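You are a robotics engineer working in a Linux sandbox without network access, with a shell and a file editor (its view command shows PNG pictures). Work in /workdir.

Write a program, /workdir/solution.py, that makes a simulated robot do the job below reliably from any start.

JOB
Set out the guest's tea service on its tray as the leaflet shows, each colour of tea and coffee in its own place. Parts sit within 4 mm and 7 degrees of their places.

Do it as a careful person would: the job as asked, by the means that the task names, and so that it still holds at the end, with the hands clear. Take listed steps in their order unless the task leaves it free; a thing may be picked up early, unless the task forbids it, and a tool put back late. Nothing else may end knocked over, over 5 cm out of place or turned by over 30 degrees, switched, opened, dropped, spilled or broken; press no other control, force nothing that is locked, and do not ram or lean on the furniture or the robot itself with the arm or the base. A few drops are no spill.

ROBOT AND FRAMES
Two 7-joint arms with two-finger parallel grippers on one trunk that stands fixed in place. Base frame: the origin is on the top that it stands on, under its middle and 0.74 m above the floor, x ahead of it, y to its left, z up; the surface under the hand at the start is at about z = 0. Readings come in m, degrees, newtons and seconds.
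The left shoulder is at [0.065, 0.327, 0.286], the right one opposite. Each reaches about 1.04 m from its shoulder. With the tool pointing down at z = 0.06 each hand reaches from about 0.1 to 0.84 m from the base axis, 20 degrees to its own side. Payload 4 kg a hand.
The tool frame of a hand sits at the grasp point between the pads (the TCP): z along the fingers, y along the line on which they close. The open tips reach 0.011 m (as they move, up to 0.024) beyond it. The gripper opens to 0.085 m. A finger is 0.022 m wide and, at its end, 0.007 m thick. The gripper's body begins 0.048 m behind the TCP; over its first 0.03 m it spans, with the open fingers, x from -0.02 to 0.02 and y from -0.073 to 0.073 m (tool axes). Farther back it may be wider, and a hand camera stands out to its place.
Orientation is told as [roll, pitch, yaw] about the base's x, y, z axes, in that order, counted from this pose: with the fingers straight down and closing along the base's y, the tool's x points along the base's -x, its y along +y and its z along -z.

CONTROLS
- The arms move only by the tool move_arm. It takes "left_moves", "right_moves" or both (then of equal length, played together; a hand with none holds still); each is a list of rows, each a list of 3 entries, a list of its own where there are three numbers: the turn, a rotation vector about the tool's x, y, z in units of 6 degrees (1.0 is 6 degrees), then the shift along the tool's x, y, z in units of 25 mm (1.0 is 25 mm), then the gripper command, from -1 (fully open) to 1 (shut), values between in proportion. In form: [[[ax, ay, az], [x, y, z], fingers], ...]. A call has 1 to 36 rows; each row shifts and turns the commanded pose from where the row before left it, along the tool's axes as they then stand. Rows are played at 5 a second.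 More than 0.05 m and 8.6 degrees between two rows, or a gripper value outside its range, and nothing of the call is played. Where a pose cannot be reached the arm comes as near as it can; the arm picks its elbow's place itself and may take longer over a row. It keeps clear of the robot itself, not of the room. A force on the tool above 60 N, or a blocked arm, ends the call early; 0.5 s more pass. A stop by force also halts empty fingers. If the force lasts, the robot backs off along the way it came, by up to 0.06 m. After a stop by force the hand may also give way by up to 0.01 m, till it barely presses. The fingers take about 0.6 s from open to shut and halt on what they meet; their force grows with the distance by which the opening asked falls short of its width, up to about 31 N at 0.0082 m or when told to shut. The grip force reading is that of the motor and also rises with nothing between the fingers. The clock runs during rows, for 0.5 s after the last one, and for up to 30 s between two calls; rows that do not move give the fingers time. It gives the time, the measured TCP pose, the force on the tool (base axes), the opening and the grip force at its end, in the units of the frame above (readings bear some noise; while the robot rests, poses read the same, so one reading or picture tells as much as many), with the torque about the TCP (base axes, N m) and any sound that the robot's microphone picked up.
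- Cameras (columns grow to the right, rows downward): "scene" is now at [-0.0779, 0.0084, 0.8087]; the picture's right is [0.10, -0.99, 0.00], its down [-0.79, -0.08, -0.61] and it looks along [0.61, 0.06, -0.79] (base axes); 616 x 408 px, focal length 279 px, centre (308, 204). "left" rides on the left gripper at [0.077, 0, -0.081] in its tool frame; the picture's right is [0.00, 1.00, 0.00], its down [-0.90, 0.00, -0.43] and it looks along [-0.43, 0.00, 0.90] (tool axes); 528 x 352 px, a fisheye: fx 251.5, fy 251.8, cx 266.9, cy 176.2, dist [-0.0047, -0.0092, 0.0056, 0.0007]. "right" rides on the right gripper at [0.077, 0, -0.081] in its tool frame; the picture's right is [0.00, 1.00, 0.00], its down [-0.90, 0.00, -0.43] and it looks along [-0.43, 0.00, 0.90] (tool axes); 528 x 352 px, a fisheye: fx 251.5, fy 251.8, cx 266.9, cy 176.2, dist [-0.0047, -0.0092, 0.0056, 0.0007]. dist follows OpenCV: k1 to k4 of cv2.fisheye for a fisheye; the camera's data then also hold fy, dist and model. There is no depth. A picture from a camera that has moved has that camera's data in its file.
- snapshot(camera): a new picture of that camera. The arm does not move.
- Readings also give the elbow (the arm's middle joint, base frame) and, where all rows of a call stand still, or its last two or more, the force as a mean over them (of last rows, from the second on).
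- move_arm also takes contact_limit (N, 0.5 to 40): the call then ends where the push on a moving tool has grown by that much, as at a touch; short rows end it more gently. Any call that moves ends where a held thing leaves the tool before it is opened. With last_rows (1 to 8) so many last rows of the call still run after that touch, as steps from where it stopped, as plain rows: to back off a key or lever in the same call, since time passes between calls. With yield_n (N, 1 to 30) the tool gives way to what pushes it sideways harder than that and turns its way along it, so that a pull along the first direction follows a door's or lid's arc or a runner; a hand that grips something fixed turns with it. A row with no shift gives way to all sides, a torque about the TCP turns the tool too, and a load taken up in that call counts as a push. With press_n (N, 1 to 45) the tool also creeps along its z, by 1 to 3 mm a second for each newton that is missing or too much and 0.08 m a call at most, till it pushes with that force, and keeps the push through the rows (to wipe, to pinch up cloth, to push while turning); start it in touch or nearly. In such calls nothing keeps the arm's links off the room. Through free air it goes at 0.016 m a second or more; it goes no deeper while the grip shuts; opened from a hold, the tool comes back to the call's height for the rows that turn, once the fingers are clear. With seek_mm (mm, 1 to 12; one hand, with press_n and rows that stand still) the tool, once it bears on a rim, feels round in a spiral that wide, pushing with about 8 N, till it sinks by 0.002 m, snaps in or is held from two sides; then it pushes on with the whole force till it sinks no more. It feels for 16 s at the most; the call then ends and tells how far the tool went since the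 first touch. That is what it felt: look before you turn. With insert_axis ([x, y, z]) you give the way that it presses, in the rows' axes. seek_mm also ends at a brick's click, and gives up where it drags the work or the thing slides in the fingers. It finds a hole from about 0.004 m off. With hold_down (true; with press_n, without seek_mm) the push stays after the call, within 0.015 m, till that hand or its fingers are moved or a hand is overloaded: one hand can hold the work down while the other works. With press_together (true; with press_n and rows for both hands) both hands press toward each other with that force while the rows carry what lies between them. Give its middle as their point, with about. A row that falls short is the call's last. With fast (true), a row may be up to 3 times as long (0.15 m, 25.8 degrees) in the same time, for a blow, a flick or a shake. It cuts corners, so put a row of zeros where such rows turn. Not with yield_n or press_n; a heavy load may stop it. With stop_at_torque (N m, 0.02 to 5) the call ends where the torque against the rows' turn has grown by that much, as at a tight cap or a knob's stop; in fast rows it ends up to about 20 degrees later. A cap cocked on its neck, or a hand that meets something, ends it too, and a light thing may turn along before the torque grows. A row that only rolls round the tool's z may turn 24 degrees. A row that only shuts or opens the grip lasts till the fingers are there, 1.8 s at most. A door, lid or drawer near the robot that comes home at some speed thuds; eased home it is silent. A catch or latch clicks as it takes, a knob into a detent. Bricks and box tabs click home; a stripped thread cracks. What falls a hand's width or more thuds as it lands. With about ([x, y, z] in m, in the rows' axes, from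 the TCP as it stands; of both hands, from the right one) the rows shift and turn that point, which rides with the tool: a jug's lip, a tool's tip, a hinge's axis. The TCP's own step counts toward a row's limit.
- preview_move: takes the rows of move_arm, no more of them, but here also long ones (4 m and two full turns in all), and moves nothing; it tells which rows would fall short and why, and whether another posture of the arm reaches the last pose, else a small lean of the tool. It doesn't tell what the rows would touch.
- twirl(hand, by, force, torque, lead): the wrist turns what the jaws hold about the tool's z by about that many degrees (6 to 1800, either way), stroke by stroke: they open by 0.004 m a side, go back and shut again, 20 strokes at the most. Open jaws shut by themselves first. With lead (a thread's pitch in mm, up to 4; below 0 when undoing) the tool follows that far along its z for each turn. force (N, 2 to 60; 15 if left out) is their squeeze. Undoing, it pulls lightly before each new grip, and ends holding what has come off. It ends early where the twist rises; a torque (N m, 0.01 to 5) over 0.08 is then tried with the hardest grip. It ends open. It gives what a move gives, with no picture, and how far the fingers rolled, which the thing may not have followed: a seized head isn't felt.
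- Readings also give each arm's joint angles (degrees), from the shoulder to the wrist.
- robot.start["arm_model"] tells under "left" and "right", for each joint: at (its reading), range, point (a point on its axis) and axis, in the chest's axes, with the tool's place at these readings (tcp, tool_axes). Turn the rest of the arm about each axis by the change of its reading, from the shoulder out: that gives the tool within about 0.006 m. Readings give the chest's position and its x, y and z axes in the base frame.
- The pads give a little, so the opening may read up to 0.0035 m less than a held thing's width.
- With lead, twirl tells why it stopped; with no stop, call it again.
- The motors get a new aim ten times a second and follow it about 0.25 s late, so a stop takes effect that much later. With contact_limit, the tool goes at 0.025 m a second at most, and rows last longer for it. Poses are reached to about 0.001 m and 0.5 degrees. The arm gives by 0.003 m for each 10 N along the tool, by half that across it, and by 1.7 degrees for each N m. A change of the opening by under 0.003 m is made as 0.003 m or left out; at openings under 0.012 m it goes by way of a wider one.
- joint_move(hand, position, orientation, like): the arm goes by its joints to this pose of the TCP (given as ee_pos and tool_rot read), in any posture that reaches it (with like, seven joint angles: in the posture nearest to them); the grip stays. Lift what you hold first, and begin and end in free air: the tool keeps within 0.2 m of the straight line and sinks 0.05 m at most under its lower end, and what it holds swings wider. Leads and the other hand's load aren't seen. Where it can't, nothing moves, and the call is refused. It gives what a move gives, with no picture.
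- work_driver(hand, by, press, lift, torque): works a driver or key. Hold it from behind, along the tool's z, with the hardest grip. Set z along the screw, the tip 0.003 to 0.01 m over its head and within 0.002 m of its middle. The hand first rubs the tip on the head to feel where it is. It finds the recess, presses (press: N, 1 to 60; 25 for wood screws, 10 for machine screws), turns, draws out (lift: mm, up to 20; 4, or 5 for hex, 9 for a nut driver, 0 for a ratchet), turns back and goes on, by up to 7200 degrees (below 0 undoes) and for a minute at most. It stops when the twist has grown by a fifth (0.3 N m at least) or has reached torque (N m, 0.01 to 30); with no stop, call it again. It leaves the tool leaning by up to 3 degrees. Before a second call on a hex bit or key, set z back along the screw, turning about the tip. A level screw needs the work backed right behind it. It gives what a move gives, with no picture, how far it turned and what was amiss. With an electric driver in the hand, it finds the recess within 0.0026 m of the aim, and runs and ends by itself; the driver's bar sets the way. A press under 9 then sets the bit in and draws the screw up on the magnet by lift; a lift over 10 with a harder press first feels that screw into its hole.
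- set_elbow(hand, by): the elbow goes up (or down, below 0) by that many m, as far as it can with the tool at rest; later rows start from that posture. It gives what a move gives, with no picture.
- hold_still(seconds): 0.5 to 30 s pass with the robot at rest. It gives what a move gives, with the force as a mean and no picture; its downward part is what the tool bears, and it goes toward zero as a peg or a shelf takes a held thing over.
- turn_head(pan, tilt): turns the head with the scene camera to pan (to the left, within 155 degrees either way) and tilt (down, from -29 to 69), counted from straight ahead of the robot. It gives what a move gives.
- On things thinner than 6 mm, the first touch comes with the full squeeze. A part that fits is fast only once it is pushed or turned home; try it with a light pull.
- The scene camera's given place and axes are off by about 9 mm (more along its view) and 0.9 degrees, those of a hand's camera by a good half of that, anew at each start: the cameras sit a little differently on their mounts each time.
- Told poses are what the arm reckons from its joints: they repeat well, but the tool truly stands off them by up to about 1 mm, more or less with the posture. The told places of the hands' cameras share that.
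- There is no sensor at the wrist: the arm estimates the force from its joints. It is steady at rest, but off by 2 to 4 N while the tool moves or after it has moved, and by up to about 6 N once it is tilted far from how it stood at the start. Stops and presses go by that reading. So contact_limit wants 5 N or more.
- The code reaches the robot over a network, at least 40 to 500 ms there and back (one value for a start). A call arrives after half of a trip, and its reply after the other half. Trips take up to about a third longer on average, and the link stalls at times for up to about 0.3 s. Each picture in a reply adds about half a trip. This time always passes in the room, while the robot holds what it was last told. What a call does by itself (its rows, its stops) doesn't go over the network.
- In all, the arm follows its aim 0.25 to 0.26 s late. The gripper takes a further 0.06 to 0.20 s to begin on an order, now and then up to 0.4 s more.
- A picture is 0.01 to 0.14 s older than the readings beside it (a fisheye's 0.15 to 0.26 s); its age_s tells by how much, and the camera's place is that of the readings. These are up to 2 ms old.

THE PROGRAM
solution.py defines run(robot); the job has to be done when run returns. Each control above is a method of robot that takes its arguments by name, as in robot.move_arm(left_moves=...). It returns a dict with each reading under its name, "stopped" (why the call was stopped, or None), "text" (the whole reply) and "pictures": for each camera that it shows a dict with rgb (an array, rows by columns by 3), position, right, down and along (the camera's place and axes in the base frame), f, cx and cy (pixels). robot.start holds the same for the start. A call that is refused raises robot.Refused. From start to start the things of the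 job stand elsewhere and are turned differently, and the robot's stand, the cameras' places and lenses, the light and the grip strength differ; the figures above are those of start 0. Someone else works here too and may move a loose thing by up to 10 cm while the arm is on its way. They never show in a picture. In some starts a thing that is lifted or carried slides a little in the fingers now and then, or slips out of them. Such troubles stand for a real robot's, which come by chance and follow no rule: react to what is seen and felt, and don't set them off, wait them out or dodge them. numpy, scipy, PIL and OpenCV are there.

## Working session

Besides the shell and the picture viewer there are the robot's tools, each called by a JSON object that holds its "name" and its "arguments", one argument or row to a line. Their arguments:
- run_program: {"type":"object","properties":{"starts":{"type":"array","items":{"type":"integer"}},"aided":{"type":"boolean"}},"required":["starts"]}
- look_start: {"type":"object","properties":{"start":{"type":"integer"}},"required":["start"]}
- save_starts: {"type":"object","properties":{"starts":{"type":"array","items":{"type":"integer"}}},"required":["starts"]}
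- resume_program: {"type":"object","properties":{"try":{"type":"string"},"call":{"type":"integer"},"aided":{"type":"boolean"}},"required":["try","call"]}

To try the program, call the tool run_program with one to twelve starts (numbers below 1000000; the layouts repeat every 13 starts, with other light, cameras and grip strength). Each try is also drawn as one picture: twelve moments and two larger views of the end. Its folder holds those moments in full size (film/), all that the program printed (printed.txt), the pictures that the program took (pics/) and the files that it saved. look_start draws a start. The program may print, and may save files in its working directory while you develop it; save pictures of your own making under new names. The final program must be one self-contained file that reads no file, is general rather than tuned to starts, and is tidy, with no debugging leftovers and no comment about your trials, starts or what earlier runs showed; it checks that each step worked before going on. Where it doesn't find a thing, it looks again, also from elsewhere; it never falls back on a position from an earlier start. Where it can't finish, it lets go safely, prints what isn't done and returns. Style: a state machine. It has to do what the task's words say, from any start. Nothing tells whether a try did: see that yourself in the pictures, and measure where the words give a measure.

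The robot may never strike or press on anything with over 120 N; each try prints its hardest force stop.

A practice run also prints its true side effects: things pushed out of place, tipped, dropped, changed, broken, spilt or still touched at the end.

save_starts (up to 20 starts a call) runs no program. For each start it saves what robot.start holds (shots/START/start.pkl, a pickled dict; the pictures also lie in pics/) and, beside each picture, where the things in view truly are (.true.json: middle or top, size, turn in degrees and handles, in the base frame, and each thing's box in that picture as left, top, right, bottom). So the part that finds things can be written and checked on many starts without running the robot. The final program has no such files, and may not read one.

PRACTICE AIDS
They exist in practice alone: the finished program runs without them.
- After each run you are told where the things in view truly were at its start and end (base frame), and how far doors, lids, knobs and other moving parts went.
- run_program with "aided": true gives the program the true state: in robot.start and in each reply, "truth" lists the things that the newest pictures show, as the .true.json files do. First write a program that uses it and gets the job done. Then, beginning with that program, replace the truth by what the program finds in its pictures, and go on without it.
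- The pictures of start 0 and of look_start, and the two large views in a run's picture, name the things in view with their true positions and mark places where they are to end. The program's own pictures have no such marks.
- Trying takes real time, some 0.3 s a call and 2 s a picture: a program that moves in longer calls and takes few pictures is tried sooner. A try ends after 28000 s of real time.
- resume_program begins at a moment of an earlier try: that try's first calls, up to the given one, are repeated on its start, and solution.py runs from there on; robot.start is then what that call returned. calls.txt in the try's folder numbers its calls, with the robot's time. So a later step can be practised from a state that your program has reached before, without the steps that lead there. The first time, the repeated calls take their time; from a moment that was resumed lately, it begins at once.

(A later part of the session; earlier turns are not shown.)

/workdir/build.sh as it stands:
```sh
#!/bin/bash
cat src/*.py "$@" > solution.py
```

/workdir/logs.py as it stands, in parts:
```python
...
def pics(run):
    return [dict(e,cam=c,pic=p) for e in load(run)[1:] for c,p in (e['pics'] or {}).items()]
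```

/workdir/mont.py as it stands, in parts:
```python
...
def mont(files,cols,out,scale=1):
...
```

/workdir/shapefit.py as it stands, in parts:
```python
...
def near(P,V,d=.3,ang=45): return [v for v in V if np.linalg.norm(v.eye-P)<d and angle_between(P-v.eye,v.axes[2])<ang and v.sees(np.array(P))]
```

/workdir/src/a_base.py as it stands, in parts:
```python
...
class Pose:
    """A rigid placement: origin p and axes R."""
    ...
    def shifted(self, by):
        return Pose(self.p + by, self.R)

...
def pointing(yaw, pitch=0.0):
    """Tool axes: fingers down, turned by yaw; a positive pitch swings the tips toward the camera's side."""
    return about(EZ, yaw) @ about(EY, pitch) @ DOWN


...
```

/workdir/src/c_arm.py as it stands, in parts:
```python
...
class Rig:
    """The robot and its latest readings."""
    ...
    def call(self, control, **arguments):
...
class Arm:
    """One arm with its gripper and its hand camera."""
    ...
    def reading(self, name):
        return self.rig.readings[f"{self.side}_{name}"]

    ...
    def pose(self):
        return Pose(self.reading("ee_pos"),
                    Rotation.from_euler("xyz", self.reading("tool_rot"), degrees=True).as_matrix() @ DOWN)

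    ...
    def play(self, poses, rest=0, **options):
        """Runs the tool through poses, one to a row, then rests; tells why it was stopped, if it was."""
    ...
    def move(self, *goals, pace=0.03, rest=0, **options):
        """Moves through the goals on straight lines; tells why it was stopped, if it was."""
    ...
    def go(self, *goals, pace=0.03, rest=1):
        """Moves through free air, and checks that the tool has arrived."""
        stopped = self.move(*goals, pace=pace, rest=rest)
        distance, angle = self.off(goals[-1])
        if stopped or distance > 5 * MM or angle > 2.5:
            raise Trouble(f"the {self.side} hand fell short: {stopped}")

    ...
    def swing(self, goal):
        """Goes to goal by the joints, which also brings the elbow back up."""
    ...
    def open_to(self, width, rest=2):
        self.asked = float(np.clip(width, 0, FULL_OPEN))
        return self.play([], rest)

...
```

```bash
cd /workdir && cat src/c_arm.py src/d_vision.py
```

```text
# --------------------------------------------------------------------------- the arms

FULL_OPEN = 0.0852
STILL = [0.0, 0.0, 0.0]


class Chain:
    """The kinematics of one arm."""

    def __init__(self, model, chest):
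        self.zero = np.radians(model["at"])
        self.limits = np.array(model["range"], float)
        self.points = np.array(model["point"]) + chest
        self.axes = unit(np.array(model["axis"], float))
        axes = Rotation.from_matrix(np.array(model["tool_axes"]).T).as_matrix()
        self.tool = Pose(np.array(model["tcp"]) + chest, axes)
        self.shoulder = np.array([*self.points[0][:2], self.points[1][2]])
        self.sense = float(np.sign(self.axes[0][2]))

    def forward(self, q):
        """The tool's pose, and the points and axes of the joints, at joint angles q (radians)."""
        R, t, points, axes = np.eye(3), np.zeros(3), [], []
        for point, axis, angle in zip(self.points, self.axes, q - self.zero):
            points.append(R @ point + t)
            axes.append(R @ axis)
            step = turn(axis * angle)
            t = t + R @ (point - step @ point)
            R = R @ step
        return Pose(t, R) @ self.tool, np.array(points), np.array(axes)

    def posture(self, pose, margin=4.0):
        """Joint angles (degrees) with the elbow up that put the tool at pose, or None."""
        wrist = pose.p - 0.31 * pose.R[:, 2] - self.shoulder
        if not 0.29 < np.linalg.norm(wrist) < 0.728:
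            return None
        q = np.radians([0.0, 35.0, 0.0, 75.0, 0.0, 70.0, 0.0])
        q[0] = self.sense * np.radians(wrap(heading(wrist) - heading(self.forward(q)[0].p - self.shoulder)))
        tool, _, axes = self.forward(q)
        q[6] = np.radians(wrap(heading(pose.R[:, 1]) - heading(tool.R[:, 1]))) * np.sign(axes[6][2])
        free = [0, 1, 3, 4, 5, 6]
        for _ in range(30):
            tool, points, axes = self.forward(q)
            error = np.r_[pose.p - tool.p, 0.3 * cv2.Rodrigues(pose.R @ tool.R.T)[0].ravel()]
            if np.linalg.norm(error) < 0.5 * MM:
                q = wrap(np.degrees(q))
                room = np.minimum(q - self.limits[:, 0], self.limits[:, 1] - q)
                return q if room.min() > margin and room[6] > 3 * margin and q[3] > 14 else None
            J = np.r_[np.cross(axes, tool.p - points).T, 0.3 * axes.T][:, free]
            step = np.linalg.solve(J.T @ J + 1e-5 * np.eye(6), J.T @ error)
            q[free] += step * min(1.0, 0.5 / np.abs(step).max())
        return None


class Rig:
    """The robot and its latest readings."""

    def __init__(self, robot):
        self.robot = robot
        self.readings = dict(robot.start)

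    def call(self, control, **arguments):
        try:
            reply = getattr(self.robot, control)(**arguments)
        except self.robot.Refused as refusal:
            raise Trouble(f"{control} was refused: {refusal}") from None
        self.readings.update(reply)
        return reply


class Arm:
    """One arm with its gripper and its hand camera."""

    def __init__(self, rig, side):
        self.rig, self.side = rig, side
        self.chain = Chain(rig.readings["arm_model"][side], np.array(rig.readings["chest position"]))
        self.asked = FULL_OPEN
        self.mount = np.zeros(6)
        self.calibrated = False

    def reading(self, name):
        return self.rig.readings[f"{self.side}_{name}"]

    @property
    def pose(self):
        return Pose(self.reading("ee_pos"),
                    Rotation.from_euler("xyz", self.reading("tool_rot"), degrees=True).as_matrix() @ DOWN)

    @property
    def joints(self):
        return np.array(self.reading("joint angles"))

    @property
    def opening(self):
        return self.reading("opening")

    @property
    def force(self):
        return np.array(self.reading("contact_force"))

    @property
    def grip(self):
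        return float(np.clip(1 - 2 * self.asked / FULL_OPEN, -1, 1))

    def play(self, poses, rest=0, **options):
        """Runs the tool through poses, one to a row, then rests; tells why it was stopped, if it was."""
        poses = list(poses)
        while True:
            batch, poses = poses[:32], poses[32:]
            rows, last = [], self.pose
            for pose in batch:
                step = last.inverse @ pose
                rows.append([(np.degrees(turn_of(step.R)) / 6).tolist(), (step.p / 0.025).tolist(), self.grip])
                last = pose
            if not poses:
                rows += [[STILL, STILL, self.grip]] * rest
            stopped = self.rig.call("move_arm", **{f"{self.side}_moves": rows}, **options)["stopped"]
            if stopped or not poses:
                return stopped
            distance, angle = self.off(last)
            if distance > 8 * MM or angle > 3:
                return "out of reach"
            poses.insert(0, last)

    def line(self, start, end, joints, pace):
        """Poses along a straight line, turning the way round that keeps the wrist off its stop."""
        (lean0, twist0), (lean1, twist1) = lean_and_twist(start.R), lean_and_twist(end.R)
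        spin = wrap(twist1 - twist0)
        if abs(spin) > 3 or np.linalg.norm(end.p - start.p) > 0.05:
            goal = self.chain.posture(end, margin=0)
            if goal is not None:
                swing = heading(end.p - self.chain.shoulder) - heading(start.p - self.chain.shoulder)
                spin += 360 * round((wrap(swing) + self.chain.sense * (goal[6] - joints[6]) - spin) / 360)
                joints = goal
        count = max(np.linalg.norm(end.p - start.p) / pace,
                    (abs(spin) + np.degrees(np.linalg.norm(lean1 - lean0))) / 8)
        steps = np.ones(1) if count <= 1 else np.r_[0.5, np.ones(int(np.ceil(count - 1))), 0.5]
        return [Pose(start.p + s * (end.p - start.p), turn(lean0 + s * (lean1 - lean0)) @ pointing(twist0 + s * spin))
                for s in np.cumsum(steps) / steps.sum()], joints

    def move(self, *goals, pace=0.03, rest=0, **options):
        """Moves through the goals on straight lines; tells why it was stopped, if it was."""
        poses, last, joints = [], self.pose, self.joints
        for goal in goals:
            part, joints = self.line(last, goal, joints, pace)
            poses += part
            last = goal
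        return self.play(poses, rest, **options)

    def off(self, goal):
        """How far the tool stands from goal, in metres and degrees."""
        pose = self.pose
        return np.linalg.norm(pose.p - goal.p), np.degrees(np.linalg.norm(turn_of(pose.R.T @ goal.R)))

    def go(self, *goals, pace=0.03, rest=1):
        """Moves through free air, and checks that the tool has arrived."""
        stopped = self.move(*goals, pace=pace, rest=rest)
        distance, angle = self.off(goals[-1])
        if stopped or distance > 5 * MM or angle > 2.5:
            raise Trouble(f"the {self.side} hand fell short: {stopped}")

    def trim(self, goal):
        """Takes out what is left of the way to goal."""
        for _ in range(3):
            distance, angle = self.off(goal)
            if distance < 0.3 * MM and angle < 0.17:
                break
            self.play([goal], rest=1)

    def swing(self, goal):
        """Goes to goal by the joints, which also brings the elbow back up."""
        posture = self.chain.posture(goal, margin=0)
        if posture is None:
            raise Trouble(f"the {self.side} hand does not reach that far")
        angles = Rotation.from_matrix(goal.R @ DOWN).as_euler("xyz", degrees=True)
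        self.rig.call("joint_move", hand=self.side, position=goal.p.tolist(), orientation=angles.tolist(),
                      like=posture.tolist())

    def open_to(self, width, rest=2):
        self.asked = float(np.clip(width, 0, FULL_OPEN))
        return self.play([], rest)

    def picture(self):
        return self.rig.call("snapshot", camera=self.side)["pictures"][self.side]


# --------------------------------------------------------------------------- pictures

TONES = np.array([[1 / 3, 1.4, -0.6], [1 / 3, -1.4, -0.6], [1 / 3, 0.0, 1.2]], np.float32)


def tip_reach(opening):
    """How far the finger tips reach beyond the TCP."""
    return float(np.interp(opening, np.array([12, 25, 40, 60, 85.2]) * MM, [24.5, 24.0, 22.4, 18.8, 11.1])) * MM


def finger_slabs(opening):
    """Convex pieces of the gripper, each as its corners in the tool's frame."""
    tip, half = tip_reach(opening) / MM, opening / 2 / MM
    elbow = 64 + 0.22 * half
    slabs = [(11, [(half, tip), (half + 7.5, tip), (half + 7.5, tip - 6), (half, tip - 6)]),
             (11, [(half, tip - 6), (half + 13.5, tip - 6), (half + 13.5, tip - 38), (half, tip - 38)]),
             (19, [(half, tip - 38), (half + 13.5, tip - 38), (half + 27, tip - 45), (elbow, tip - 92),
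                   (elbow, -88), (5, -88)]),
             (20, [(0, -47), (22, -47), (42, -80), (0, -80)])]
    return [np.array([(x, side * y, z) for x in (-width, width) for y, z in outline]) * MM
            for width, outline in slabs for side in (-1, 1)]


class View:
    """A picture with its camera; mount corrects the camera's told place and axes."""

    def __init__(self, picture, mount=np.zeros(6), tool=None, opening=FULL_OPEN):
        self.picture, self.tool, self.opening = picture, tool, opening
        self.rgb = np.asarray(picture["rgb"], np.float32)
        self.focal = np.array([picture["f"], picture.get("fy", picture["f"])])
        self.centre = np.array([picture["cx"], picture["cy"]])
        self.dist = picture["dist"] if picture.get("model") == "fisheye" else None
        self.correct(mount)
        self.tones = cv2.GaussianBlur(self.rgb, (0, 0), 0.7) @ TONES
        dx, dy = (cv2.Sobel(self.tones, cv2.CV_32F, *order) / 8 for order in ((1, 0), (0, 1)))
        energy = (dx * dx + dy * dy).sum(axis=2)
        self.grain = float(np.sqrt(np.median(energy[60:260, 120:400])))
        floor = (1.5 * self.grain + 0.015 * self.tones[..., 0]) ** 2
        flow = np.dstack([(dx * dx - dy * dy).sum(axis=2), 2 * (dx * dy).sum(axis=2)])
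        self.flow = cv2.GaussianBlur(flow / (energy + floor)[..., None], (0, 0), 0.8)

    def correct(self, mount):
        told = np.array([self.picture[k] for k in ("right", "down", "along")], float)
        self.eye = np.asarray(self.picture["position"], float) + mount[:3] @ told
        self.axes = turn(-mount[3:]) @ told
        height, width = self.rgb.shape[:2]
        blocked = np.ones((height, width), np.uint8)
        blocked[4:-4, 4:-4] = 0
        if self.dist is not None:
            rows, columns = np.ogrid[:height, :width]
            blocked[np.hypot(columns - self.centre[0], rows - self.centre[1]) > self.focal[0]] = 1
        if self.tool is not None:
            fingers = np.zeros_like(blocked)
            for slab in finger_slabs(self.opening):
                cv2.fillConvexPoly(fingers, cv2.convexHull(self.project(self.tool(slab)).round().astype(np.int32)), 1)
            size = 9 if np.any(mount) else 37
            blocked |= cv2.dilate(fingers, np.ones((size, size), np.uint8))
        self.blocked = blocked.astype(bool)

    def project(self, points):
        local = (np.asarray(points) - self.eye) @ self.axes.T
        if self.dist is None:
            return self.centre + self.focal * local[..., :2] / np.maximum(local[..., 2:], 1e-3)
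        side = np.maximum(np.hypot(local[..., 0], local[..., 1]), 1e-12)
        angle = np.arctan2(side, local[..., 2]).clip(max=1.4)
        bent = angle * np.polyval([*self.dist[::-1], 1.0], angle * angle)
        return self.centre + self.focal * local[..., :2] * (bent / side)[..., None]

    def cells(self, pixels):
        """Row and column of each pixel, kept inside the picture."""
        height, width = self.blocked.shape
        return ((pixels[..., 1] + 0.5).astype(int).clip(0, height - 1),
                (pixels[..., 0] + 0.5).astype(int).clip(0, width - 1))

    def sees(self, points):
        return ~self.blocked[self.cells(self.project(points))]

    def trace(self, points, tangents):
        """Where edge points show, their normals there, and the pixels they move across per metre of shift."""
        pixels = self.project(points)
        slopes = (self.project(points[:, None] + 1e-5 * np.eye(3)) - pixels[:, None]) / 1e-5
        normals = unit(np.einsum("nk,nki->ni", tangents, slopes))[:, ::-1] * [-1, 1]
        return pixels, normals, np.einsum("nki,ni->nk", slopes, normals)

    def nearest_edges(self, pixels, normals, span, two_toned=False):
        """The offset along each normal to the best edge within span pixels, and whether there is one.

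        With two_toned, only edges count that get darker along the normal."""
        steps = np.arange(-span - 1.5, span + 1.6, 0.5)
        grid = (pixels[:, None] + normals[:, None] * steps[:, None]).astype(np.float32)
        tones = cv2.remap(self.tones, grid[..., 0], grid[..., 1], cv2.INTER_CUBIC)
        change = tones[:, :-2] - tones[:, 2:]
        strength = change[..., 0] if two_toned else np.linalg.norm(change, axis=2)
        before, here, after = strength[:, :-2], strength[:, 1:-1], strength[:, 2:]
        steps, grid = steps[2:-2], grid[:, 2:-2]
        cells = self.cells(grid)
        doubled = np.c_[normals[:, 0] ** 2 - normals[:, 1] ** 2, 2 * normals[:, 0] * normals[:, 1]]
        aligned = (self.flow[cells] * doubled[:, None]).sum(axis=2)
        merit = (np.sqrt(here.clip(0)) * (here >= before) * (here > after) * (aligned > 0.25) * ~self.blocked[cells]
                 * np.exp(-0.8 * (steps / span) ** 2))
        best, rows = merit.argmax(axis=1), np.arange(len(pixels))
        a, b, c = before[rows, best], here[rows, best], after[rows, best]
        return steps[best] + 0.25 * (a - c) / np.minimum(a - 2 * b + c, -1e-9), merit[rows, best] > 0


def visible_outline(solid, pose, view, others=()):
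    """The solid's edges that neither it, nor the fingers, nor the others (pairs of solid and pose) hide."""
    points, tangents = solid.outline(pose.inverse(view.eye))
    points, tangents = pose(points), tangents @ pose.R.T
    seen = view.sees(points)
    for other, place in others:
        inverse = place.inverse
        seen[seen] = ~other.hides(inverse(points[seen]), inverse(view.eye), slack=-1 * MM)
    return points[seen], tangents[seen]


def agreement(solid, pose, view, shifts, most=70, flow=None):
    """For each shift of the pose: the summed agreement of outline and picture, and how much of the outline shows."""
    points, tangents = solid.outline(pose.inverse(view.eye))
    pick = np.linspace(0, len(points) - 1, min(most, len(points))).astype(int)
    points, tangents = pose(points[pick]), tangents[pick] @ pose.R.T
    _, normals, _ = view.trace(points, tangents)
    doubled = np.c_[normals[:, 0] ** 2 - normals[:, 1] ** 2, 2 * normals[:, 0] * normals[:, 1]]
    cells = view.cells(view.project(points + shifts[:, None]))
    seen = ~view.blocked[cells]
    fits = ((view.flow if flow is None else flow)[cells] * doubled).sum(axis=2)
    return (fits * seen).mean(axis=1), seen.mean(axis=1)


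def grid(half_x, half_y, step, heights=(0.0,)):
    xs, ys = (np.arange(-int(half / step), int(half / step) + 1) * step for half in (half_x, half_y))
    return np.array(list(itertools.product(xs, ys, heights)))


def robust_solve(J, offsets, scale, stiffness, drift, weights=1.0):
    """The step that best explains the offsets (pixels), held back toward where the unknowns began."""
    step = np.zeros(J.shape[1])
    for _ in range(5):
        w = weights / (1 + ((offsets - J @ step) / scale) ** 2)
        step = np.linalg.solve((J.T * w) @ J + np.diag(stiffness), (J.T * w) @ offsets - stiffness * drift)
    return step


@dataclass
class Fit:
    pose: Pose
    support: float
    count: int


def align(solid, pose, views, slack, spans=(4, 2.5, 1.5, 1.5), others=(), axes=np.eye(3), pivot=None, focus=None):
    """Moves the solid until its outline lies on the pictures' edges.

    slack tells how freely it may shift along (mm) and turn about (degrees) the given axes, through pivot.
    With focus, edges near that point count most."""
    slack = np.maximum(np.r_[np.array(slack[:3]) * MM, np.radians(slack[3:])], 1e-7)
    pivot = pose(solid.middle) if pivot is None else pivot
    drift, support, count = np.zeros(6), 0.0, 0
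    for span in spans:
        rows, offsets, weights, count = [], [], [], 0
        for view in views:
            points, tangents = visible_outline(solid, pose, view, others)
            if len(points) < 5:
                continue
            pixels, normals, slopes = view.trace(points, tangents)
            offset, found = view.nearest_edges(pixels, normals, span, solid.two_toned)
            rows.append(np.c_[slopes @ axes, np.cross(points - pivot, slopes) @ axes][found])
            offsets.append(offset[found])
            distance = np.linalg.norm(points[found] - focus, axis=1) if focus is not None else 0 * offset[found]
            weights.append(1 / (1 + (distance / 0.07) ** 2))
            count += len(points)
        if not rows or sum(map(len, rows)) < 8:
            return Fit(pose, 0.0, count)
        J, offsets = np.vstack(rows), np.concatenate(offsets)
        step = robust_solve(J, offsets, max(0.5, span / 3), 1 / slack ** 2, drift, np.concatenate(weights))
        support = float((np.abs(offsets - J @ step) < 1.0).sum() / count)
        pose = pose.turned(axes @ step[3:], pivot).shifted(axes @ step[:3])
        pivot, drift = pivot + axes @ step[:3], drift + step
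    return Fit(pose, support, count)


def calibrate(views, tray, others=()):
    """Finds how a hand camera sits on its mount, and the tray's pose, from pictures of the tray."""
    mount = np.zeros(6)
    stiffness = 1 / np.r_[[8 * MM] * 3, [0.015] * 3, 1.0, 1.0, 1.0] ** 2
    for span in (12, 12, 9, 7, 5, 3, 2, 1.5, 1.5):
        rows, offsets, count = [], [], 0
        for view in views:
            points, tangents = visible_outline(TRAY, tray, view, others)
            if len(points) < 5:
                continue
            pixels, normals, slopes = view.trace(points, tangents)
            offset, found = view.nearest_edges(pixels, normals, span, True)
            rows.append(np.c_[-slopes @ view.axes.T, -np.cross(points - view.eye, slopes) @ view.axes.T,
                              slopes[:, :2], np.cross(points - tray.p, slopes)[:, 2]][found])
            offsets.append(offset[found])
            count += len(points)
        if count < 100:
            return mount, Fit(tray, 0.0, count)
        J, offsets = np.vstack(rows), np.concatenate(offsets)
        step = robust_solve(J, offsets, max(0.5, span / 4), stiffness, np.r_[mount, 0, 0, 0])
        mount = mount + step[:6]
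        tray = tray.turned(step[8] * EZ, tray.p).shifted([*step[6:8], 0])
        for view in views:
            view.correct(mount)
    return mount, Fit(tray, float((np.abs(offsets - J @ step) < 1.0).sum() / count), count)
```

```bash
cd /workdir && cat devwrap.py logs.py e1.py shapefit.py calls.py lst.py mont.py; ls runs v | head -100
```

```text
# ---- dev wrapper
import pickle as _pk, time as _tm
class _Rec:
    def __init__(s,r):
        s.r=r; s.start=r.start; s.Refused=r.Refused; s.log=[]; s.st=dict(r.start); s.tag=''; s.n=0; s.f=open('log.pkl','wb')
        _pk.dump(dict(start=r.start),s.f)
    def __getattr__(s,name):
        def f(**kw):
            rep=getattr(s.r,name)(**kw); s.n+=1; s.st.update(rep)
            _pk.dump(dict(n=s.n,call=name,kw=kw,tag=s.tag,pics=rep.get('pictures'),stopped=rep.get('stopped'),text=rep.get('text'),st={k:v for k,v in s.st.items() if k not in('pictures','arm_model','text')}),s.f); s.f.flush()
            return rep
        return f
_run=run
def run(robot):
    global REC
    np.set_printoptions(precision=4,suppress=True,linewidth=200)
    REC=_Rec(robot); t=_tm.time()
    try: _run(REC)
    finally: print('real s',round(_tm.time()-t),'cpu',round(_tm.process_time()),'calls',REC.n)
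import pickle,glob
def load(run):
    d=sorted(glob.glob(f'runs/{int(run):03d}_*'))[0] if str(run).isdigit() else run
    out=[]
    with open(d+'/log.pkl','rb') as f:
        try:
            while True: out.append(pickle.load(f))
        except (EOFError,pickle.UnpicklingError): pass
    return out
def pics(run):
    return [dict(e,cam=c,pic=p) for e in load(run)[1:] for c,p in (e['pics'] or {}).items()]
def aim(t,yaw,el,dist):
    R=pointing(yaw,25.5-el)
    return Pose(np.array(t)-R@[-.43,0,.903]*dist-R@[0.077,0,-0.081],R)
def look(a,t,yaw,el,dist,tag,top=0.2):
    g=aim(t,yaw,el,dist)
    if a.chain.posture(g) is None or a.chain.posture(g.at_height(top)) is None: print('no reach',tag,yaw,el); return
    a.go(a.pose.at_height(top),g.at_height(top),g,rest=2); robot_tag(tag); a.picture()
def robot_tag(t): REC.tag=t
def run(robot):
    rig=Rig(robot); L=Arm(rig,'left'); R=Arm(rig,'right')
    for a,y in((R,-0.5),(L,0.4)):
        t0=rig.readings['clock']; g=Pose([0.42,y,0.33],pointing(-70*a.chain.sense))
        a.swing(g); print(a.joints,a.chain.posture(g).round(),a.off(g),rig.readings['clock']-t0)
    a=L
    for yaw in(0,90,170): look(a,[.53,.065,.01],yaw,15,.28,'tray')
    for t,yaw,el,d,tag in [([.613,.291,.02],90,60,.15,'teal'),([.613,.435,.025],-60,60,.15,'milk'),([.613,.435,.025],-60,25,.16,'milk'),([.7,.2,.015],20,70,.16,'milk2'),([.7,.29,.015],70,70,.15,'teal2'),([.7,.29,.015],30,25,.15,'teal2')]:
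        look(a,t,yaw,el,d,tag,.16)
    a.go(a.pose.at_height(.25)); a=R; a.go(Pose([.29,-.58,.3],pointing(-90)),Pose([.29,-.58,.04],pointing(-90)))
    for w in(.0852,.06,.04,.025,.012,0):
        a.open_to(w); robot_tag('f%d'%(w*1000)); a.picture()
        s=a.move(Pose([.29,-.58,0],pointing(-90)),pace=.002,contact_limit=6)
        print(w,a.opening,a.reading('gripper_force'),a.pose.p,a.force,s)
        a.go(Pose([.29,-.58,.035],pointing(-90)))
    a.go(a.pose.at_height(.3)); a.open_to(1); a=L; a.go(Pose([.45,.15,.3],pointing(90)))
    R.swing(Pose([.45,0.0,.3],about(EX,62)@pointing(90)))
    for w in(.0852,.04,.01):
        a.open_to(w); robot_tag('side%d'%(w*1000)); R.picture()
    a.go(Pose([.45,.15,.3],pointing(0))); R.picture()
import pickle,sys
src=''.join(open('src/'+f).read() for f in('a_base.py','b_shapes.py','c_arm.py','d_vision.py')); exec(src)
from logs import pics
from mont import mont
from geo import gam
M={'left':np.array([-0.2,-0.8,7.8,3.6,-4.1,0.1])*MM,'right':np.array([2.9,1.8,-5.3,6.8,-3.9,-0.2])*MM}
def mk(e):
    h=e['cam']; s=e['st']; return View(e['pic'],M[h],Pose(s[h+'_ee_pos'],Rotation.from_euler('xyz',s[h+'_tool_rot'],degrees=True).as_matrix()@DOWN),s[h+'_opening'])
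V6=[mk(e) for e in pickle.load(open('runs/006_start0/log.pkl','rb'))]; V9=[mk(e) for e in pics(9)]
def dimfit(build,d0,places,fixed=(),spans=(5,4,3,2,2,1.5,1.5),sd=3):
    # places: list of (x,y,z,yaw,views)
    names=[k for k in d0 if k not in fixed]; nv=sum(len(p[4]) for p in places)
    x=np.r_[[d0[k] for k in names],np.zeros(3*len(places)+2*nv)]; x0=x.copy(); n=len(names)
    def parts(x):
        S=build(**{**d0,**dict(zip(names,x))}); j=n+3*len(places)
        for i,p in enumerate(places):
            a=x[n+3*i:][:3]
            for v in p[4]:
                yield S,level(p[0]+(a[0]+x[j])*MM,p[1]+(a[1]+x[j+1])*MM,p[2],p[3]+a[2]),v; j+=2
    for sp in spans:
        obs=[]
        for S,P,v in parts(x):
            eye=P.inverse(v.eye); p,t=S.edges(eye); vis=~S.hides(p,eye); px,nn,g=v.trace(P(p),t@P.R.T)
            off,ok=v.nearest_edges(px,nn,sp); obs.append((P(p),g,off,ok&vis))
        r=np.concatenate([o[2][o[3]] for o in obs]); J=[]
        for k in range(len(x)):
            y=x.copy(); y[k]+=1e-4; col=[]
            for (S,P,v),(p,g,off,ok) in zip(parts(y),obs):
                q=P(S.edges(P.inverse(v.eye))[0]); col.append(((q-p)*g).sum(1)[ok]/1e-4 if len(q)==len(p) else np.zeros(ok.sum()))
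            J.append(np.concatenate(col))
        J=np.array(J).T; W=np.r_[np.full(n,.3/sd),np.full(3*len(places),.02),np.full(2*nv,1.5)]; dx=np.zeros(len(x))
        for _ in range(5):
            w=1/(1+((r-J@dx)/(sp/4))**2); dx=np.linalg.solve((J.T*w)@J+np.diag(W**2),(J.T*w)@r-W**2*(x-x0))
        x+=dx
    print({k:round(float(a),1) for k,a in zip(names,x)},x[n:n+3*len(places)].round(1),'med',np.median(abs(r)).round(2))
    I=[]
    for S,P,v in parts(x):
        p,t=S.outline(P.inverse(v.eye)); px=v.project(P(p)); c=(px.min(0)+px.max(0))/2; h=(px.max(0)-px.min(0)).max()*.6; s=150/h
        im=cv2.warpAffine(gam(v.picture['rgb'][:,:,::-1]),np.array([[s,0,150-c[0]*s],[0,s,150-c[1]*s]]),(300,300),flags=cv2.INTER_CUBIC)
        for q in (px-c)*s+150: cv2.circle(im,tuple(int(round(a)) for a in q),1,(0,0,255),-1)
        I.append(im)
    return I
def near(P,V,d=.3,ang=45): return [v for v in V if np.linalg.norm(v.eye-P)<d and angle_between(P-v.eye,v.axes[2])<ang and v.sees(np.array(P))]
import sys,re
from logs import *
L=load(sys.argv[1]); a=int(sys.argv[2]); b=int(sys.argv[3]) if len(sys.argv)>3 else 10**6
for e in L[1:]:
    if a<=e['n']<=b:
        kw=e['kw']; h=kw.get('hand') or kw.get('camera') or('left' if 'left_moves' in kw else 'right'); s=e['st']
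        if e['call']=='snapshot': print(e['n'],'snap',h,e['tag']); continue
        if h=='scene': continue
        extra=[l for l in e['text'].split('\n') if not re.match(r'(clock|left_|right_|chest|head pan|.*joints allow)',l)]
        print(e['n'],e['call'][:5],h[0],len(kw.get(h+'_moves',[])),{k:v for k,v in kw.items() if k not in(h+'_moves','hand','position','orientation','like')} or '',s['clock'],s[h+'_ee_pos'],s[h+'_tool_rot'],'o',s[h+'_opening'],s[h+'_gripper_force'],'F',s[h+'_contact_force'],[round(q) for q in s[h+'_joint angles']] if len(sys.argv)>4 else '',e['stopped'] or '',' '.join(extra)[:300])
import json,sys,glob,pickle
for s in sys.argv[1:]:
    T={}
    for f in glob.glob(f'shots/{s}/pics/*.true.json'):
        for t in json.load(open(f))['things']:
            T[(t['name'],tuple(t['centre']))]=t
    st=pickle.load(open(f'shots/{s}/start.pkl','rb'))
    print('== start',s,st['left_ee_pos'],st['right_ee_pos'],st['head pan, tilt'],st['chest position'])
    for k in sorted(T):
        t=T[k]; print('  ',t['name'].ljust(22),t['centre'],t['size'],t['yaw'],t['tilt'],t['foot_top_z'],{a:b for a,b in t.items() if a not in('name','centre','size','yaw','tilt','foot_top_z','box')} or '')
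import sys,cv2,numpy as np
def mont(files,cols,out,scale=1):
    ims=[cv2.imread(f) if isinstance(f,str) else f for f in files]
    ims=[cv2.resize(i,None,fx=scale,fy=scale,interpolation=cv2.INTER_CUBIC if scale>1 else cv2.INTER_AREA) if scale!=1 else i for i in ims]
    h=max(i.shape[0] for i in ims);w=max(i.shape[1] for i in ims)
    rows=(len(ims)+cols-1)//cols
    M=np.zeros((h*rows,w*cols,3),np.uint8)
    for k,i in enumerate(ims):
        M[k//cols*h:k//cols*h+i.shape[0],k%cols*w:k%cols*w+i.shape[1]]=i
    cv2.imwrite(out,M)
if __name__=='__main__':
    mont(sys.argv[4:],int(sys.argv[2]),sys.argv[1],float(sys.argv[3]))
runs:
002_start1
003_start0
004_start0
005_start0
006_start0
007_start0
008_start0
009_start0

v:
a.png
b.png
c.png
```

View /workdir/start0/pics/000_scene.png

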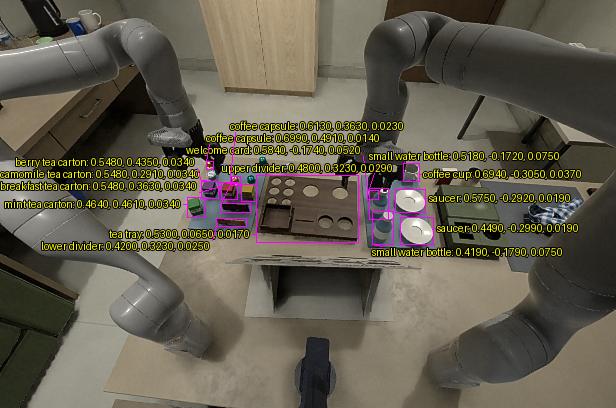

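```bash
cd /workdir && python lst.py 0 1 10; cat geo.py; ls runs/006_start0 runs/009_start0
```

```text
== start 0 [0.4188, 0.3466, 0.2845] [0.3674, -0.0798, 0.3276] [5.8, 52.4] [0.0001, 0.0, 0.2859]
   berry tea carton       [0.548, 0.435, 0.034] [0.038, 0.038, 0.05] 90.0 0 [0.009, 0.059] 
   breakfast tea carton   [0.548, 0.363, 0.034] [0.038, 0.038, 0.05] 90.0 0 [0.009, 0.059] 
   camomile tea carton    [0.548, 0.291, 0.034] [0.038, 0.038, 0.05] 90.0 0 [0.009, 0.059] 
   coffee capsule         [0.613, 0.363, 0.023] [0.036, 0.036, 0.028] 90.0 0 [0.009, 0.037] 
   coffee capsule         [0.699, 0.491, 0.014] [0.036, 0.036, 0.028] -117.0 0 [0.0, 0.028] 
   coffee cup             [0.671, -0.188, 0.037] [0.074, 0.057, 0.056] 93.0 0 [0.009, 0.065] 
   coffee cup             [0.694, -0.305, 0.037] [0.074, 0.057, 0.056] -148.0 0 [0.009, 0.065] 
   lower divider          [0.42, 0.323, 0.025] [0.097, 0.003, 0.032] 90.0 0 [0.009, 0.041] 
   mint tea carton        [0.464, 0.461, 0.034] [0.038, 0.038, 0.05] -153.0 0 [0.009, 0.059] 
   saucer                 [0.449, -0.299, 0.019] [0.104, 0.104, 0.02] 93.0 0 [0.009, 0.029] 
   saucer                 [0.575, -0.292, 0.019] [0.104, 0.104, 0.02] 93.0 0 [0.009, 0.029] 
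   small water bottle     [0.419, -0.179, 0.075] [0.05, 0.05, 0.132] 93.0 0 [0.009, 0.141] 
   small water bottle     [0.518, -0.172, 0.075] [0.05, 0.05, 0.132] 151.0 0 [0.009, 0.141] 
   tea tray               [0.53, 0.065, 0.017] [0.34, 0.26, 0.034] 90.0 0 [0.0, 0.034] 
   upper divider          [0.48, 0.323, 0.029] [0.097, 0.003, 0.04] 90.0 0 [0.009, 0.049] 
   welcome card           [0.584, -0.174, 0.052] [0.06, 0.004, 0.085] 93.0 0 [0.009, 0.094] 
== start 1 [0.4132, 0.6289, 0.2788] [0.373, 0.0502, 0.325] [22.2, 53.3] [0.0001, 0.0002, 0.2857]
   berry tea carton       [0.467, 0.769, 0.034] [0.038, 0.038, 0.05] -88.0 0 [0.009, 0.059] 
   breakfast tea carton   [0.548, 0.663, 0.034] [0.038, 0.038, 0.05] 90.0 0 [0.009, 0.059] 
   camomile tea carton    [0.551, 0.598, 0.034] [0.038, 0.038, 0.05] 120.0 0 [0.009, 0.059] 
   coffee capsule         [0.613, 0.663, 0.023] [0.036, 0.036, 0.028] 90.0 0 [0.009, 0.037] 
   coffee capsule         [0.712, 0.53, 0.014] [0.036, 0.036, 0.028] -158.0 0 [0.0, 0.028] 
   coffee cup             [0.679, -0.079, 0.026] [0.074, 0.057, 0.056] -30.0 86 [-0.004, 0.056] 
   coffee cup             [0.723, 0.21, 0.028] [0.074, 0.057, 0.056] 77.0 0 [0.0, 0.056] 
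   lower divider          [0.42, 0.623, 0.025] [0.097, 0.003, 0.032] 90.0 0 [0.009, 0.041] 
   mint tea carton        [0.485, 0.711, 0.034] [0.038, 0.038, 0.05] 117.0 0 [0.009, 0.059] 
   saucer                 [0.448, 0.015, 0.019] [0.104, 0.104, 0.02] 90.0 0 [0.009, 0.029] 
   saucer                 [0.574, 0.015, 0.019] [0.104, 0.104, 0.02] 90.0 0 [0.009, 0.029] 
   small water bottle     [0.245, 0.102, 0.066] [0.05, 0.05, 0.132] -69.0 0 [0.0, 0.132] 
   small water bottle     [0.51, 0.137, 0.075] [0.05, 0.05, 0.132] 90.0 0 [0.009, 0.141] 
   tea tray               [0.53, 0.365, 0.017] [0.34, 0.26, 0.034] 90.0 0 [0.0, 0.034] 
   upper divider          [0.48, 0.623, 0.029] [0.097, 0.003, 0.04] 90.0 0 [0.009, 0.049] 
   welcome card           [0.59, 0.132, 0.052] [0.06, 0.004, 0.085] 90.0 0 [0.009, 0.094] 
== start 10 [0.3606, 0.5108, 0.3303] [0.4998, -0.335, 0.2445] [20.1, 58.1] [0.0, 0.0, 0.2859]
   berry tea carton       [0.548, 0.835, 0.034] [0.038, 0.038, 0.05] 90.0 0 [0.009, 0.059] 
   breakfast tea carton   [0.533, 0.749, 0.034] [0.038, 0.038, 0.05] 95.0 0 [0.009, 0.059] 
   camomile tea carton    [0.548, 0.691, 0.034] [0.038, 0.038, 0.05] 90.0 0 [0.009, 0.059] 
   coffee capsule         [0.613, 0.763, 0.023] [0.036, 0.036, 0.028] 90.0 0 [0.009, 0.037] 
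   coffee capsule         [0.677, 0.702, 0.023] [0.036, 0.036, 0.028] 160.0 0 [0.009, 0.037] 
   coffee cup             [0.699, 0.225, 0.037] [0.074, 0.057, 0.056] -143.0 0 [0.009, 0.065] 
   coffee cup             [0.725, 0.016, 0.022] [0.074, 0.057, 0.056] -148.0 86 [-0.024, 0.069] 
   lower divider          [0.42, 0.723, 0.025] [0.097, 0.003, 0.032] 90.0 0 [0.009, 0.041] 
   mint tea carton        [0.467, 0.866, 0.034] [0.038, 0.038, 0.05] -53.0 0 [0.009, 0.059] 
   saucer                 [0.448, 0.115, 0.019] [0.104, 0.104, 0.02] 90.0 0 [0.009, 0.029] 
   saucer                 [0.574, 0.115, 0.019] [0.104, 0.104, 0.02] 90.0 0 [0.009, 0.029] 
   small water bottle     [0.307, 0.194, 0.066] [0.05, 0.05, 0.132] 48.0 0 [0.0, 0.132] 
   small water bottle     [0.51, 0.237, 0.075] [0.05, 0.05, 0.132] 90.0 0 [0.009, 0.141] 
   tea tray               [0.53, 0.465, 0.017] [0.34, 0.26, 0.034] 90.0 0 [0.0, 0.034] 
   upper divider          [0.48, 0.723, 0.029] [0.097, 0.003, 0.04] 90.0 0 [0.009, 0.049] 
   welcome card           [0.59, 0.232, 0.052] [0.06, 0.004, 0.085] 90.0 0 [0.009, 0.094] 
import numpy as np, cv2
def cam_R(c): return np.array([c['right'],c['down'],c['along']],float)
def project(c,P):
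    X=(np.asarray(P,float)-c['position'])@cam_R(c).T
    if c.get('model')=='fisheye':
        r=np.hypot(X[...,0],X[...,1]); th=np.arctan2(r,X[...,2]); k=c['dist']; t2=th*th
        s=th*(1+t2*(k[0]+t2*(k[1]+t2*(k[2]+t2*k[3]))))/np.maximum(r,1e-12)
        return np.stack([c['cx']+c['f']*s*X[...,0],c['cy']+c['fy']*s*X[...,1]],-1)
    return np.stack([c['cx']+c['f']*X[...,0]/X[...,2],c['cy']+c['f']*X[...,1]/X[...,2]],-1)
def rays(c,uv):
    uv=np.asarray(uv,float)
    x=(uv[...,0]-c['cx'])/c['f']; y=(uv[...,1]-c['cy'])/c.get('fy',c['f'])
    if c.get('model')=='fisheye':
        r=np.hypot(x,y); th=r.copy(); k=c['dist']
        for _ in range(6):
            t2=th*th; th=r/(1+t2*(k[0]+t2*(k[1]+t2*(k[2]+t2*k[3]))))
        s=np.sin(th)/np.maximum(r,1e-12); d=np.stack([x*s,y*s,np.cos(th)],-1)
    else:
        d=np.stack([x,y,np.ones_like(x)],-1); d/=np.linalg.norm(d,axis=-1,keepdims=True)
    return d@cam_R(c)
def hit(c,uv,z):
    d=rays(c,uv); p=np.asarray(c['position']); return p+d*((z-p[2])/d[...,2])[...,None]
def plane(c,o,u,v,w,h,res):
    a=(np.arange(int(w/res))+.5)*res; b=(np.arange(int(h/res))+.5)*res
    P=np.asarray(o)+a[None,:,None]*np.asarray(u)+b[:,None,None]*np.asarray(v)
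    m=project(c,P).astype(np.float32)
    return cv2.remap(c['rgb'],m[...,0],m[...,1],cv2.INTER_CUBIC)[:,:,::-1].copy()
def gam(I,g=0.7,k=1.0): return np.clip(255*k*(I/255.)**g,0,255).astype(np.uint8)
runs/006_start0:
calls.txt
film
film.png
log.pkl
my_00_lefttray.png
my_01_lefttray.png
my_02_lefttray.png
my_03_leftbox.png
my_04_leftbox.png
my_05_leftbox.png
my_06_leftbox.png
my_07_leftbox.png
my_08_leftslot.png
my_09_leftslot.png
my_10_leftbh.png
my_11_leftsh.png
my_12_leftch.png
my_13_leftch.png
my_14_leftdiv.png
my_15_leftdiv.png
my_16_leftdiv.png
my_17_leftdiv.png
my_18_leftcart.png
my_19_leftcart.png
my_20_leftcaps.png
my_21_leftcaps.png
my_22_leftcaps.png
my_23_leftall.png
my_24_leftall.png
my_25_righttray.png
my_26_righttray.png
my_27_righttray.png
my_28_rightall.png
my_29_rightall.png
my_30_rightall.png
my_31_rightsaucer.png
my_32_rightsaucer.png
my_33_rightcup.png
my_34_rightcup.png
my_35_rightcard.png
my_36_rightcard.png
my_37_rightbottle.png
pics
printed.txt
solution.py

runs/009_start0:
calls.txt
film
film.png
log.pkl
pics
printed.txt
solution.py
```

```bash
cd /workdir && python mont.py v/a.png 3 1 runs/006_start0/my_{23_leftall,24_leftall,18_leftcart,28_rightall,29_rightall,31_rightsaucer,32_rightsaucer,33_rightcup,35_rightcard}.png
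```

```text
(no output)
```

View /workdir/v/a.png

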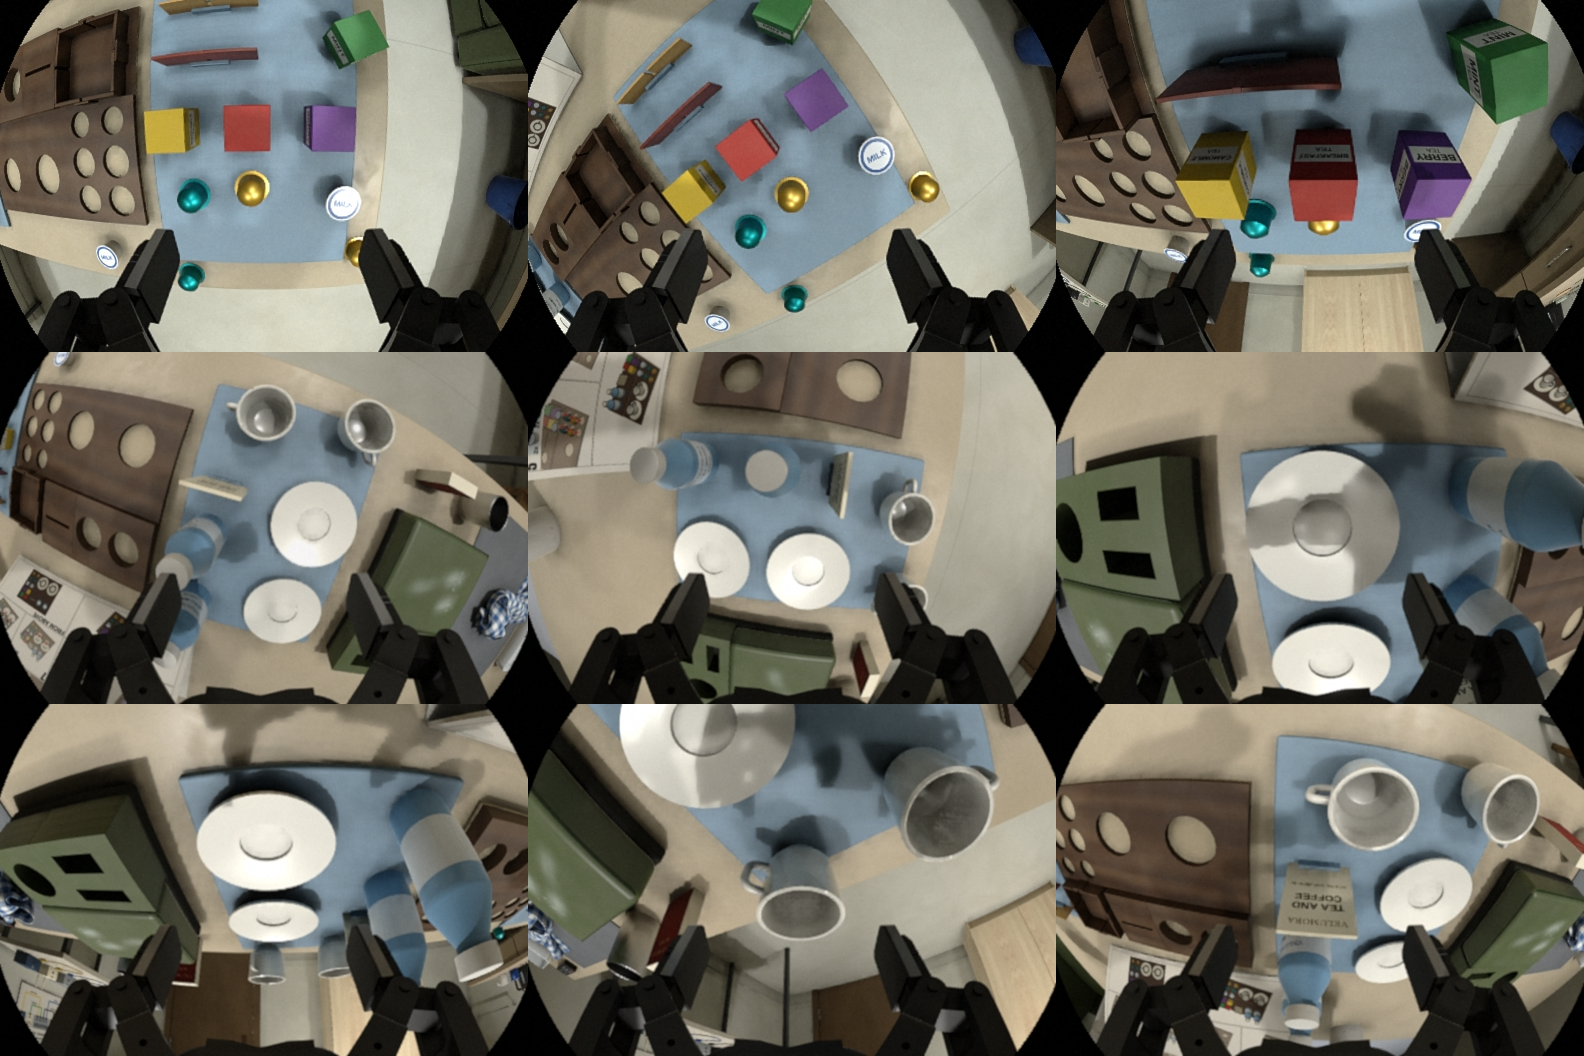

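```bash
cd /workdir && cat > e1.py <<'E'
def tr(rig,name,near):
    rig.call('snapshot',camera='right')
    c=[t for t in rig.readings['truth'] if t['name']==name]
    if not c: return None
    t=min(c,key=lambda t:np.linalg.norm(np.array(t['centre'][:2])-near[:2])); return t['centre'],t['tilt']
def st(a,tag): print(tag,a.pose.p,'o',a.opening,a.reading('gripper_force'),'F',a.force)
def run(robot):
    rig=Rig(robot); L=Arm(rig,'left'); a=Arm(rig,'right')
    c=np.array([.449,-.299,.009]); R=pointing(90)
    a.swing(Pose([.42,-.35,.3],R)); a.open_to(.008)
    a.go(Pose(c+[0,0,.06],R),rest=2); print(tr(rig,'saucer',c))
    a.go(Pose(c+[0,0,.04],R)); print(a.move(Pose(c+[0,0,.02],R),pace=.001,contact_limit=5)); st(a,'touch')
    z=a.pose.p[2]; a.play([Pose([c[0],c[1],z+.0005],R)],rest=1); st(a,'up')
    a.open_to(.03,4); st(a,'open'); print(tr(rig,'saucer',c))
    print(a.move(a.pose.shifted([0,0,.02]),pace=.004,rest=2)); st(a,'lift'); print(tr(rig,'saucer',c))
    print(a.move(Pose([c[0],c[1],z+.001],R),pace=.004,rest=2)); a.open_to(.008); a.go(Pose(c+[0,0,.07],R),rest=2)
    t=tr(rig,'saucer',c); print(t); c[:2]=t[0][:2]
    # well + rim
    g=c+[-.0345,0,0]; a.open_to(.046)
    a.go(Pose(g+[0,0,.06],R),Pose(g+[0,0,.037],R)); print(a.move(Pose(g+[0,0,.02],R),pace=.001,contact_limit=5)); st(a,'touch')
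    z=a.pose.p[2]; a.play([Pose([g[0],g[1],z+.001],R)],rest=1)
    a.open_to(.025,4); st(a,'shut'); print(tr(rig,'saucer',c))
    print(a.move(a.pose.shifted([0,0,.02]),pace=.004,rest=2)); st(a,'lift'); print(tr(rig,'saucer',c))
E
./build.sh e1.py devwrap.py
```

```text
(no output)
```

{"name": "run_program", "arguments": {
  "starts": [0],
  "aided": true
}}

```text
start 0: the program ran to its end; ended at 44 s after 23 calls; force stops 0; side effects: tea saucer0 is still touched; picture: runs/010_start0/film.png
truly, at the start (base frame, m): tea tray middle [0.53, 0.065, 0.017], turned 90.0 degrees; saucer middle [0.449, -0.299, 0.019], turned 93.0 degrees; coffee cup middle [0.694, -0.305, 0.037], turned -148.0 degrees; small water bottle middle [0.419, -0.179, 0.075], turned 93.0 degrees; saucer middle [0.575, -0.292, 0.019], turned 93.0 degrees; coffee cup middle [0.671, -0.188, 0.037], turned 93.0 degrees; small water bottle middle [0.518, -0.172, 0.075], turned 151.0 degrees; welcome card middle [0.584, -0.174, 0.052], turned 93.0 degrees; lower divider middle [0.42, 0.323, 0.025], turned 90.0 degrees; upper divider middle [0.48, 0.323, 0.029], turned 90.0 degrees; breakfast tea carton middle [0.548, 0.363, 0.034], turned 90.0 degrees; mint tea carton middle [0.464, 0.461, 0.034], turned -153.0 degrees; camomile tea carton middle [0.548, 0.291, 0.034], turned 90.0 degrees; berry tea carton middle [0.548, 0.435, 0.034], turned 90.0 degrees; coffee capsule middle [0.699, 0.491, 0.014], turned -117.0 degrees; coffee capsule middle [0.613, 0.363, 0.023], turned 90.0 degrees
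truly, at the end (base frame, m): tea tray middle [0.53, 0.065, 0.017], turned 90.0 degrees; saucer middle [0.448, -0.299, 0.038], turned 92.0 degrees; coffee cup middle [0.694, -0.305, 0.037], turned -148.0 degrees; small water bottle middle [0.419, -0.179, 0.075], turned 93.0 degrees; saucer middle [0.575, -0.292, 0.019], turned 93.0 degrees; coffee cup middle [0.671, -0.188, 0.037], turned 93.0 degrees; small water bottle middle [0.518, -0.172, 0.075], turned 151.0 degrees; welcome card middle [0.584, -0.174, 0.052], turned 93.0 degrees; lower divider middle [0.42, 0.323, 0.025], turned 90.0 degrees; upper divider middle [0.48, 0.323, 0.029], turned 90.0 degrees; breakfast tea carton middle [0.548, 0.363, 0.034], turned 90.0 degrees; mint tea carton middle [0.464, 0.461, 0.034], turned -153.0 degrees; camomile tea carton middle [0.548, 0.291, 0.034], turned 90.0 degrees; berry tea carton middle [0.548, 0.435, 0.034], turned 90.0 degrees; coffee capsule middle [0.699, 0.491, 0.014], turned -117.0 degrees; coffee capsule middle [0.613, 0.363, 0.023], turned 90.0 degrees
([0.449, -0.299, 0.019], 0)
stopped in row 11 (right hand): the force on the tool changed by as much as was asked; the commanded pose now lies on the row's line, as far along as the tool got
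touch [ 0.4486 -0.2993  0.0425] o 0.0083 0.0 F [1.  0.6 1.1]
up [ 0.4487 -0.2983  0.0424] o 0.0083 0.0 F [1.7 0.8 1.5]
open [ 0.4487 -0.2983  0.0422] o 0.0313 0.1 F [2.  0.6 1.5]
([0.448, -0.299, 0.019], 0)
None
lift [ 0.4488 -0.2982  0.0627] o 0.0304 0.0 F [-0.5  1.7  2.2]
([0.448, -0.299, 0.019], 0)
None
([0.448, -0.299, 0.019], 0)
stopped in row 11 (right hand): the force on the tool changed by as much as was asked; the commanded pose now lies on the row's line, as far along as the tool got
touch [ 0.4136 -0.2996  0.0398] o 0.0456 0.4 F [0.4 2.1 1.2]
shut [ 0.4136 -0.2986  0.0412] o 0.034 25.9 F [0.4 0.9 1.9]
([0.448, -0.299, 0.019], 0)
None
lift [ 0.4136 -0.2985  0.0607] o 0.034 26.0 F [-1.2  0.3  0.1]
([0.448, -0.299, 0.038], 0)
real s 39 cpu 1 calls 23
```

```bash
cd /workdir; ls runs/010_start0/pics | tail -8; python - <<'E'
from logs import *; from mont import mont
P=[p for p in pics(10) if p['call']=='snapshot']
mont([p['pic']['rgb'][:,:,::-1].copy() for p in (P[0],P[1],P[4],P[5])],2,'v/a.png',1.3)
E
```

```text
014_right.json
014_right.png
019_right.json
019_right.png
027_right.json
027_right.png
029_right.json
029_right.png
```

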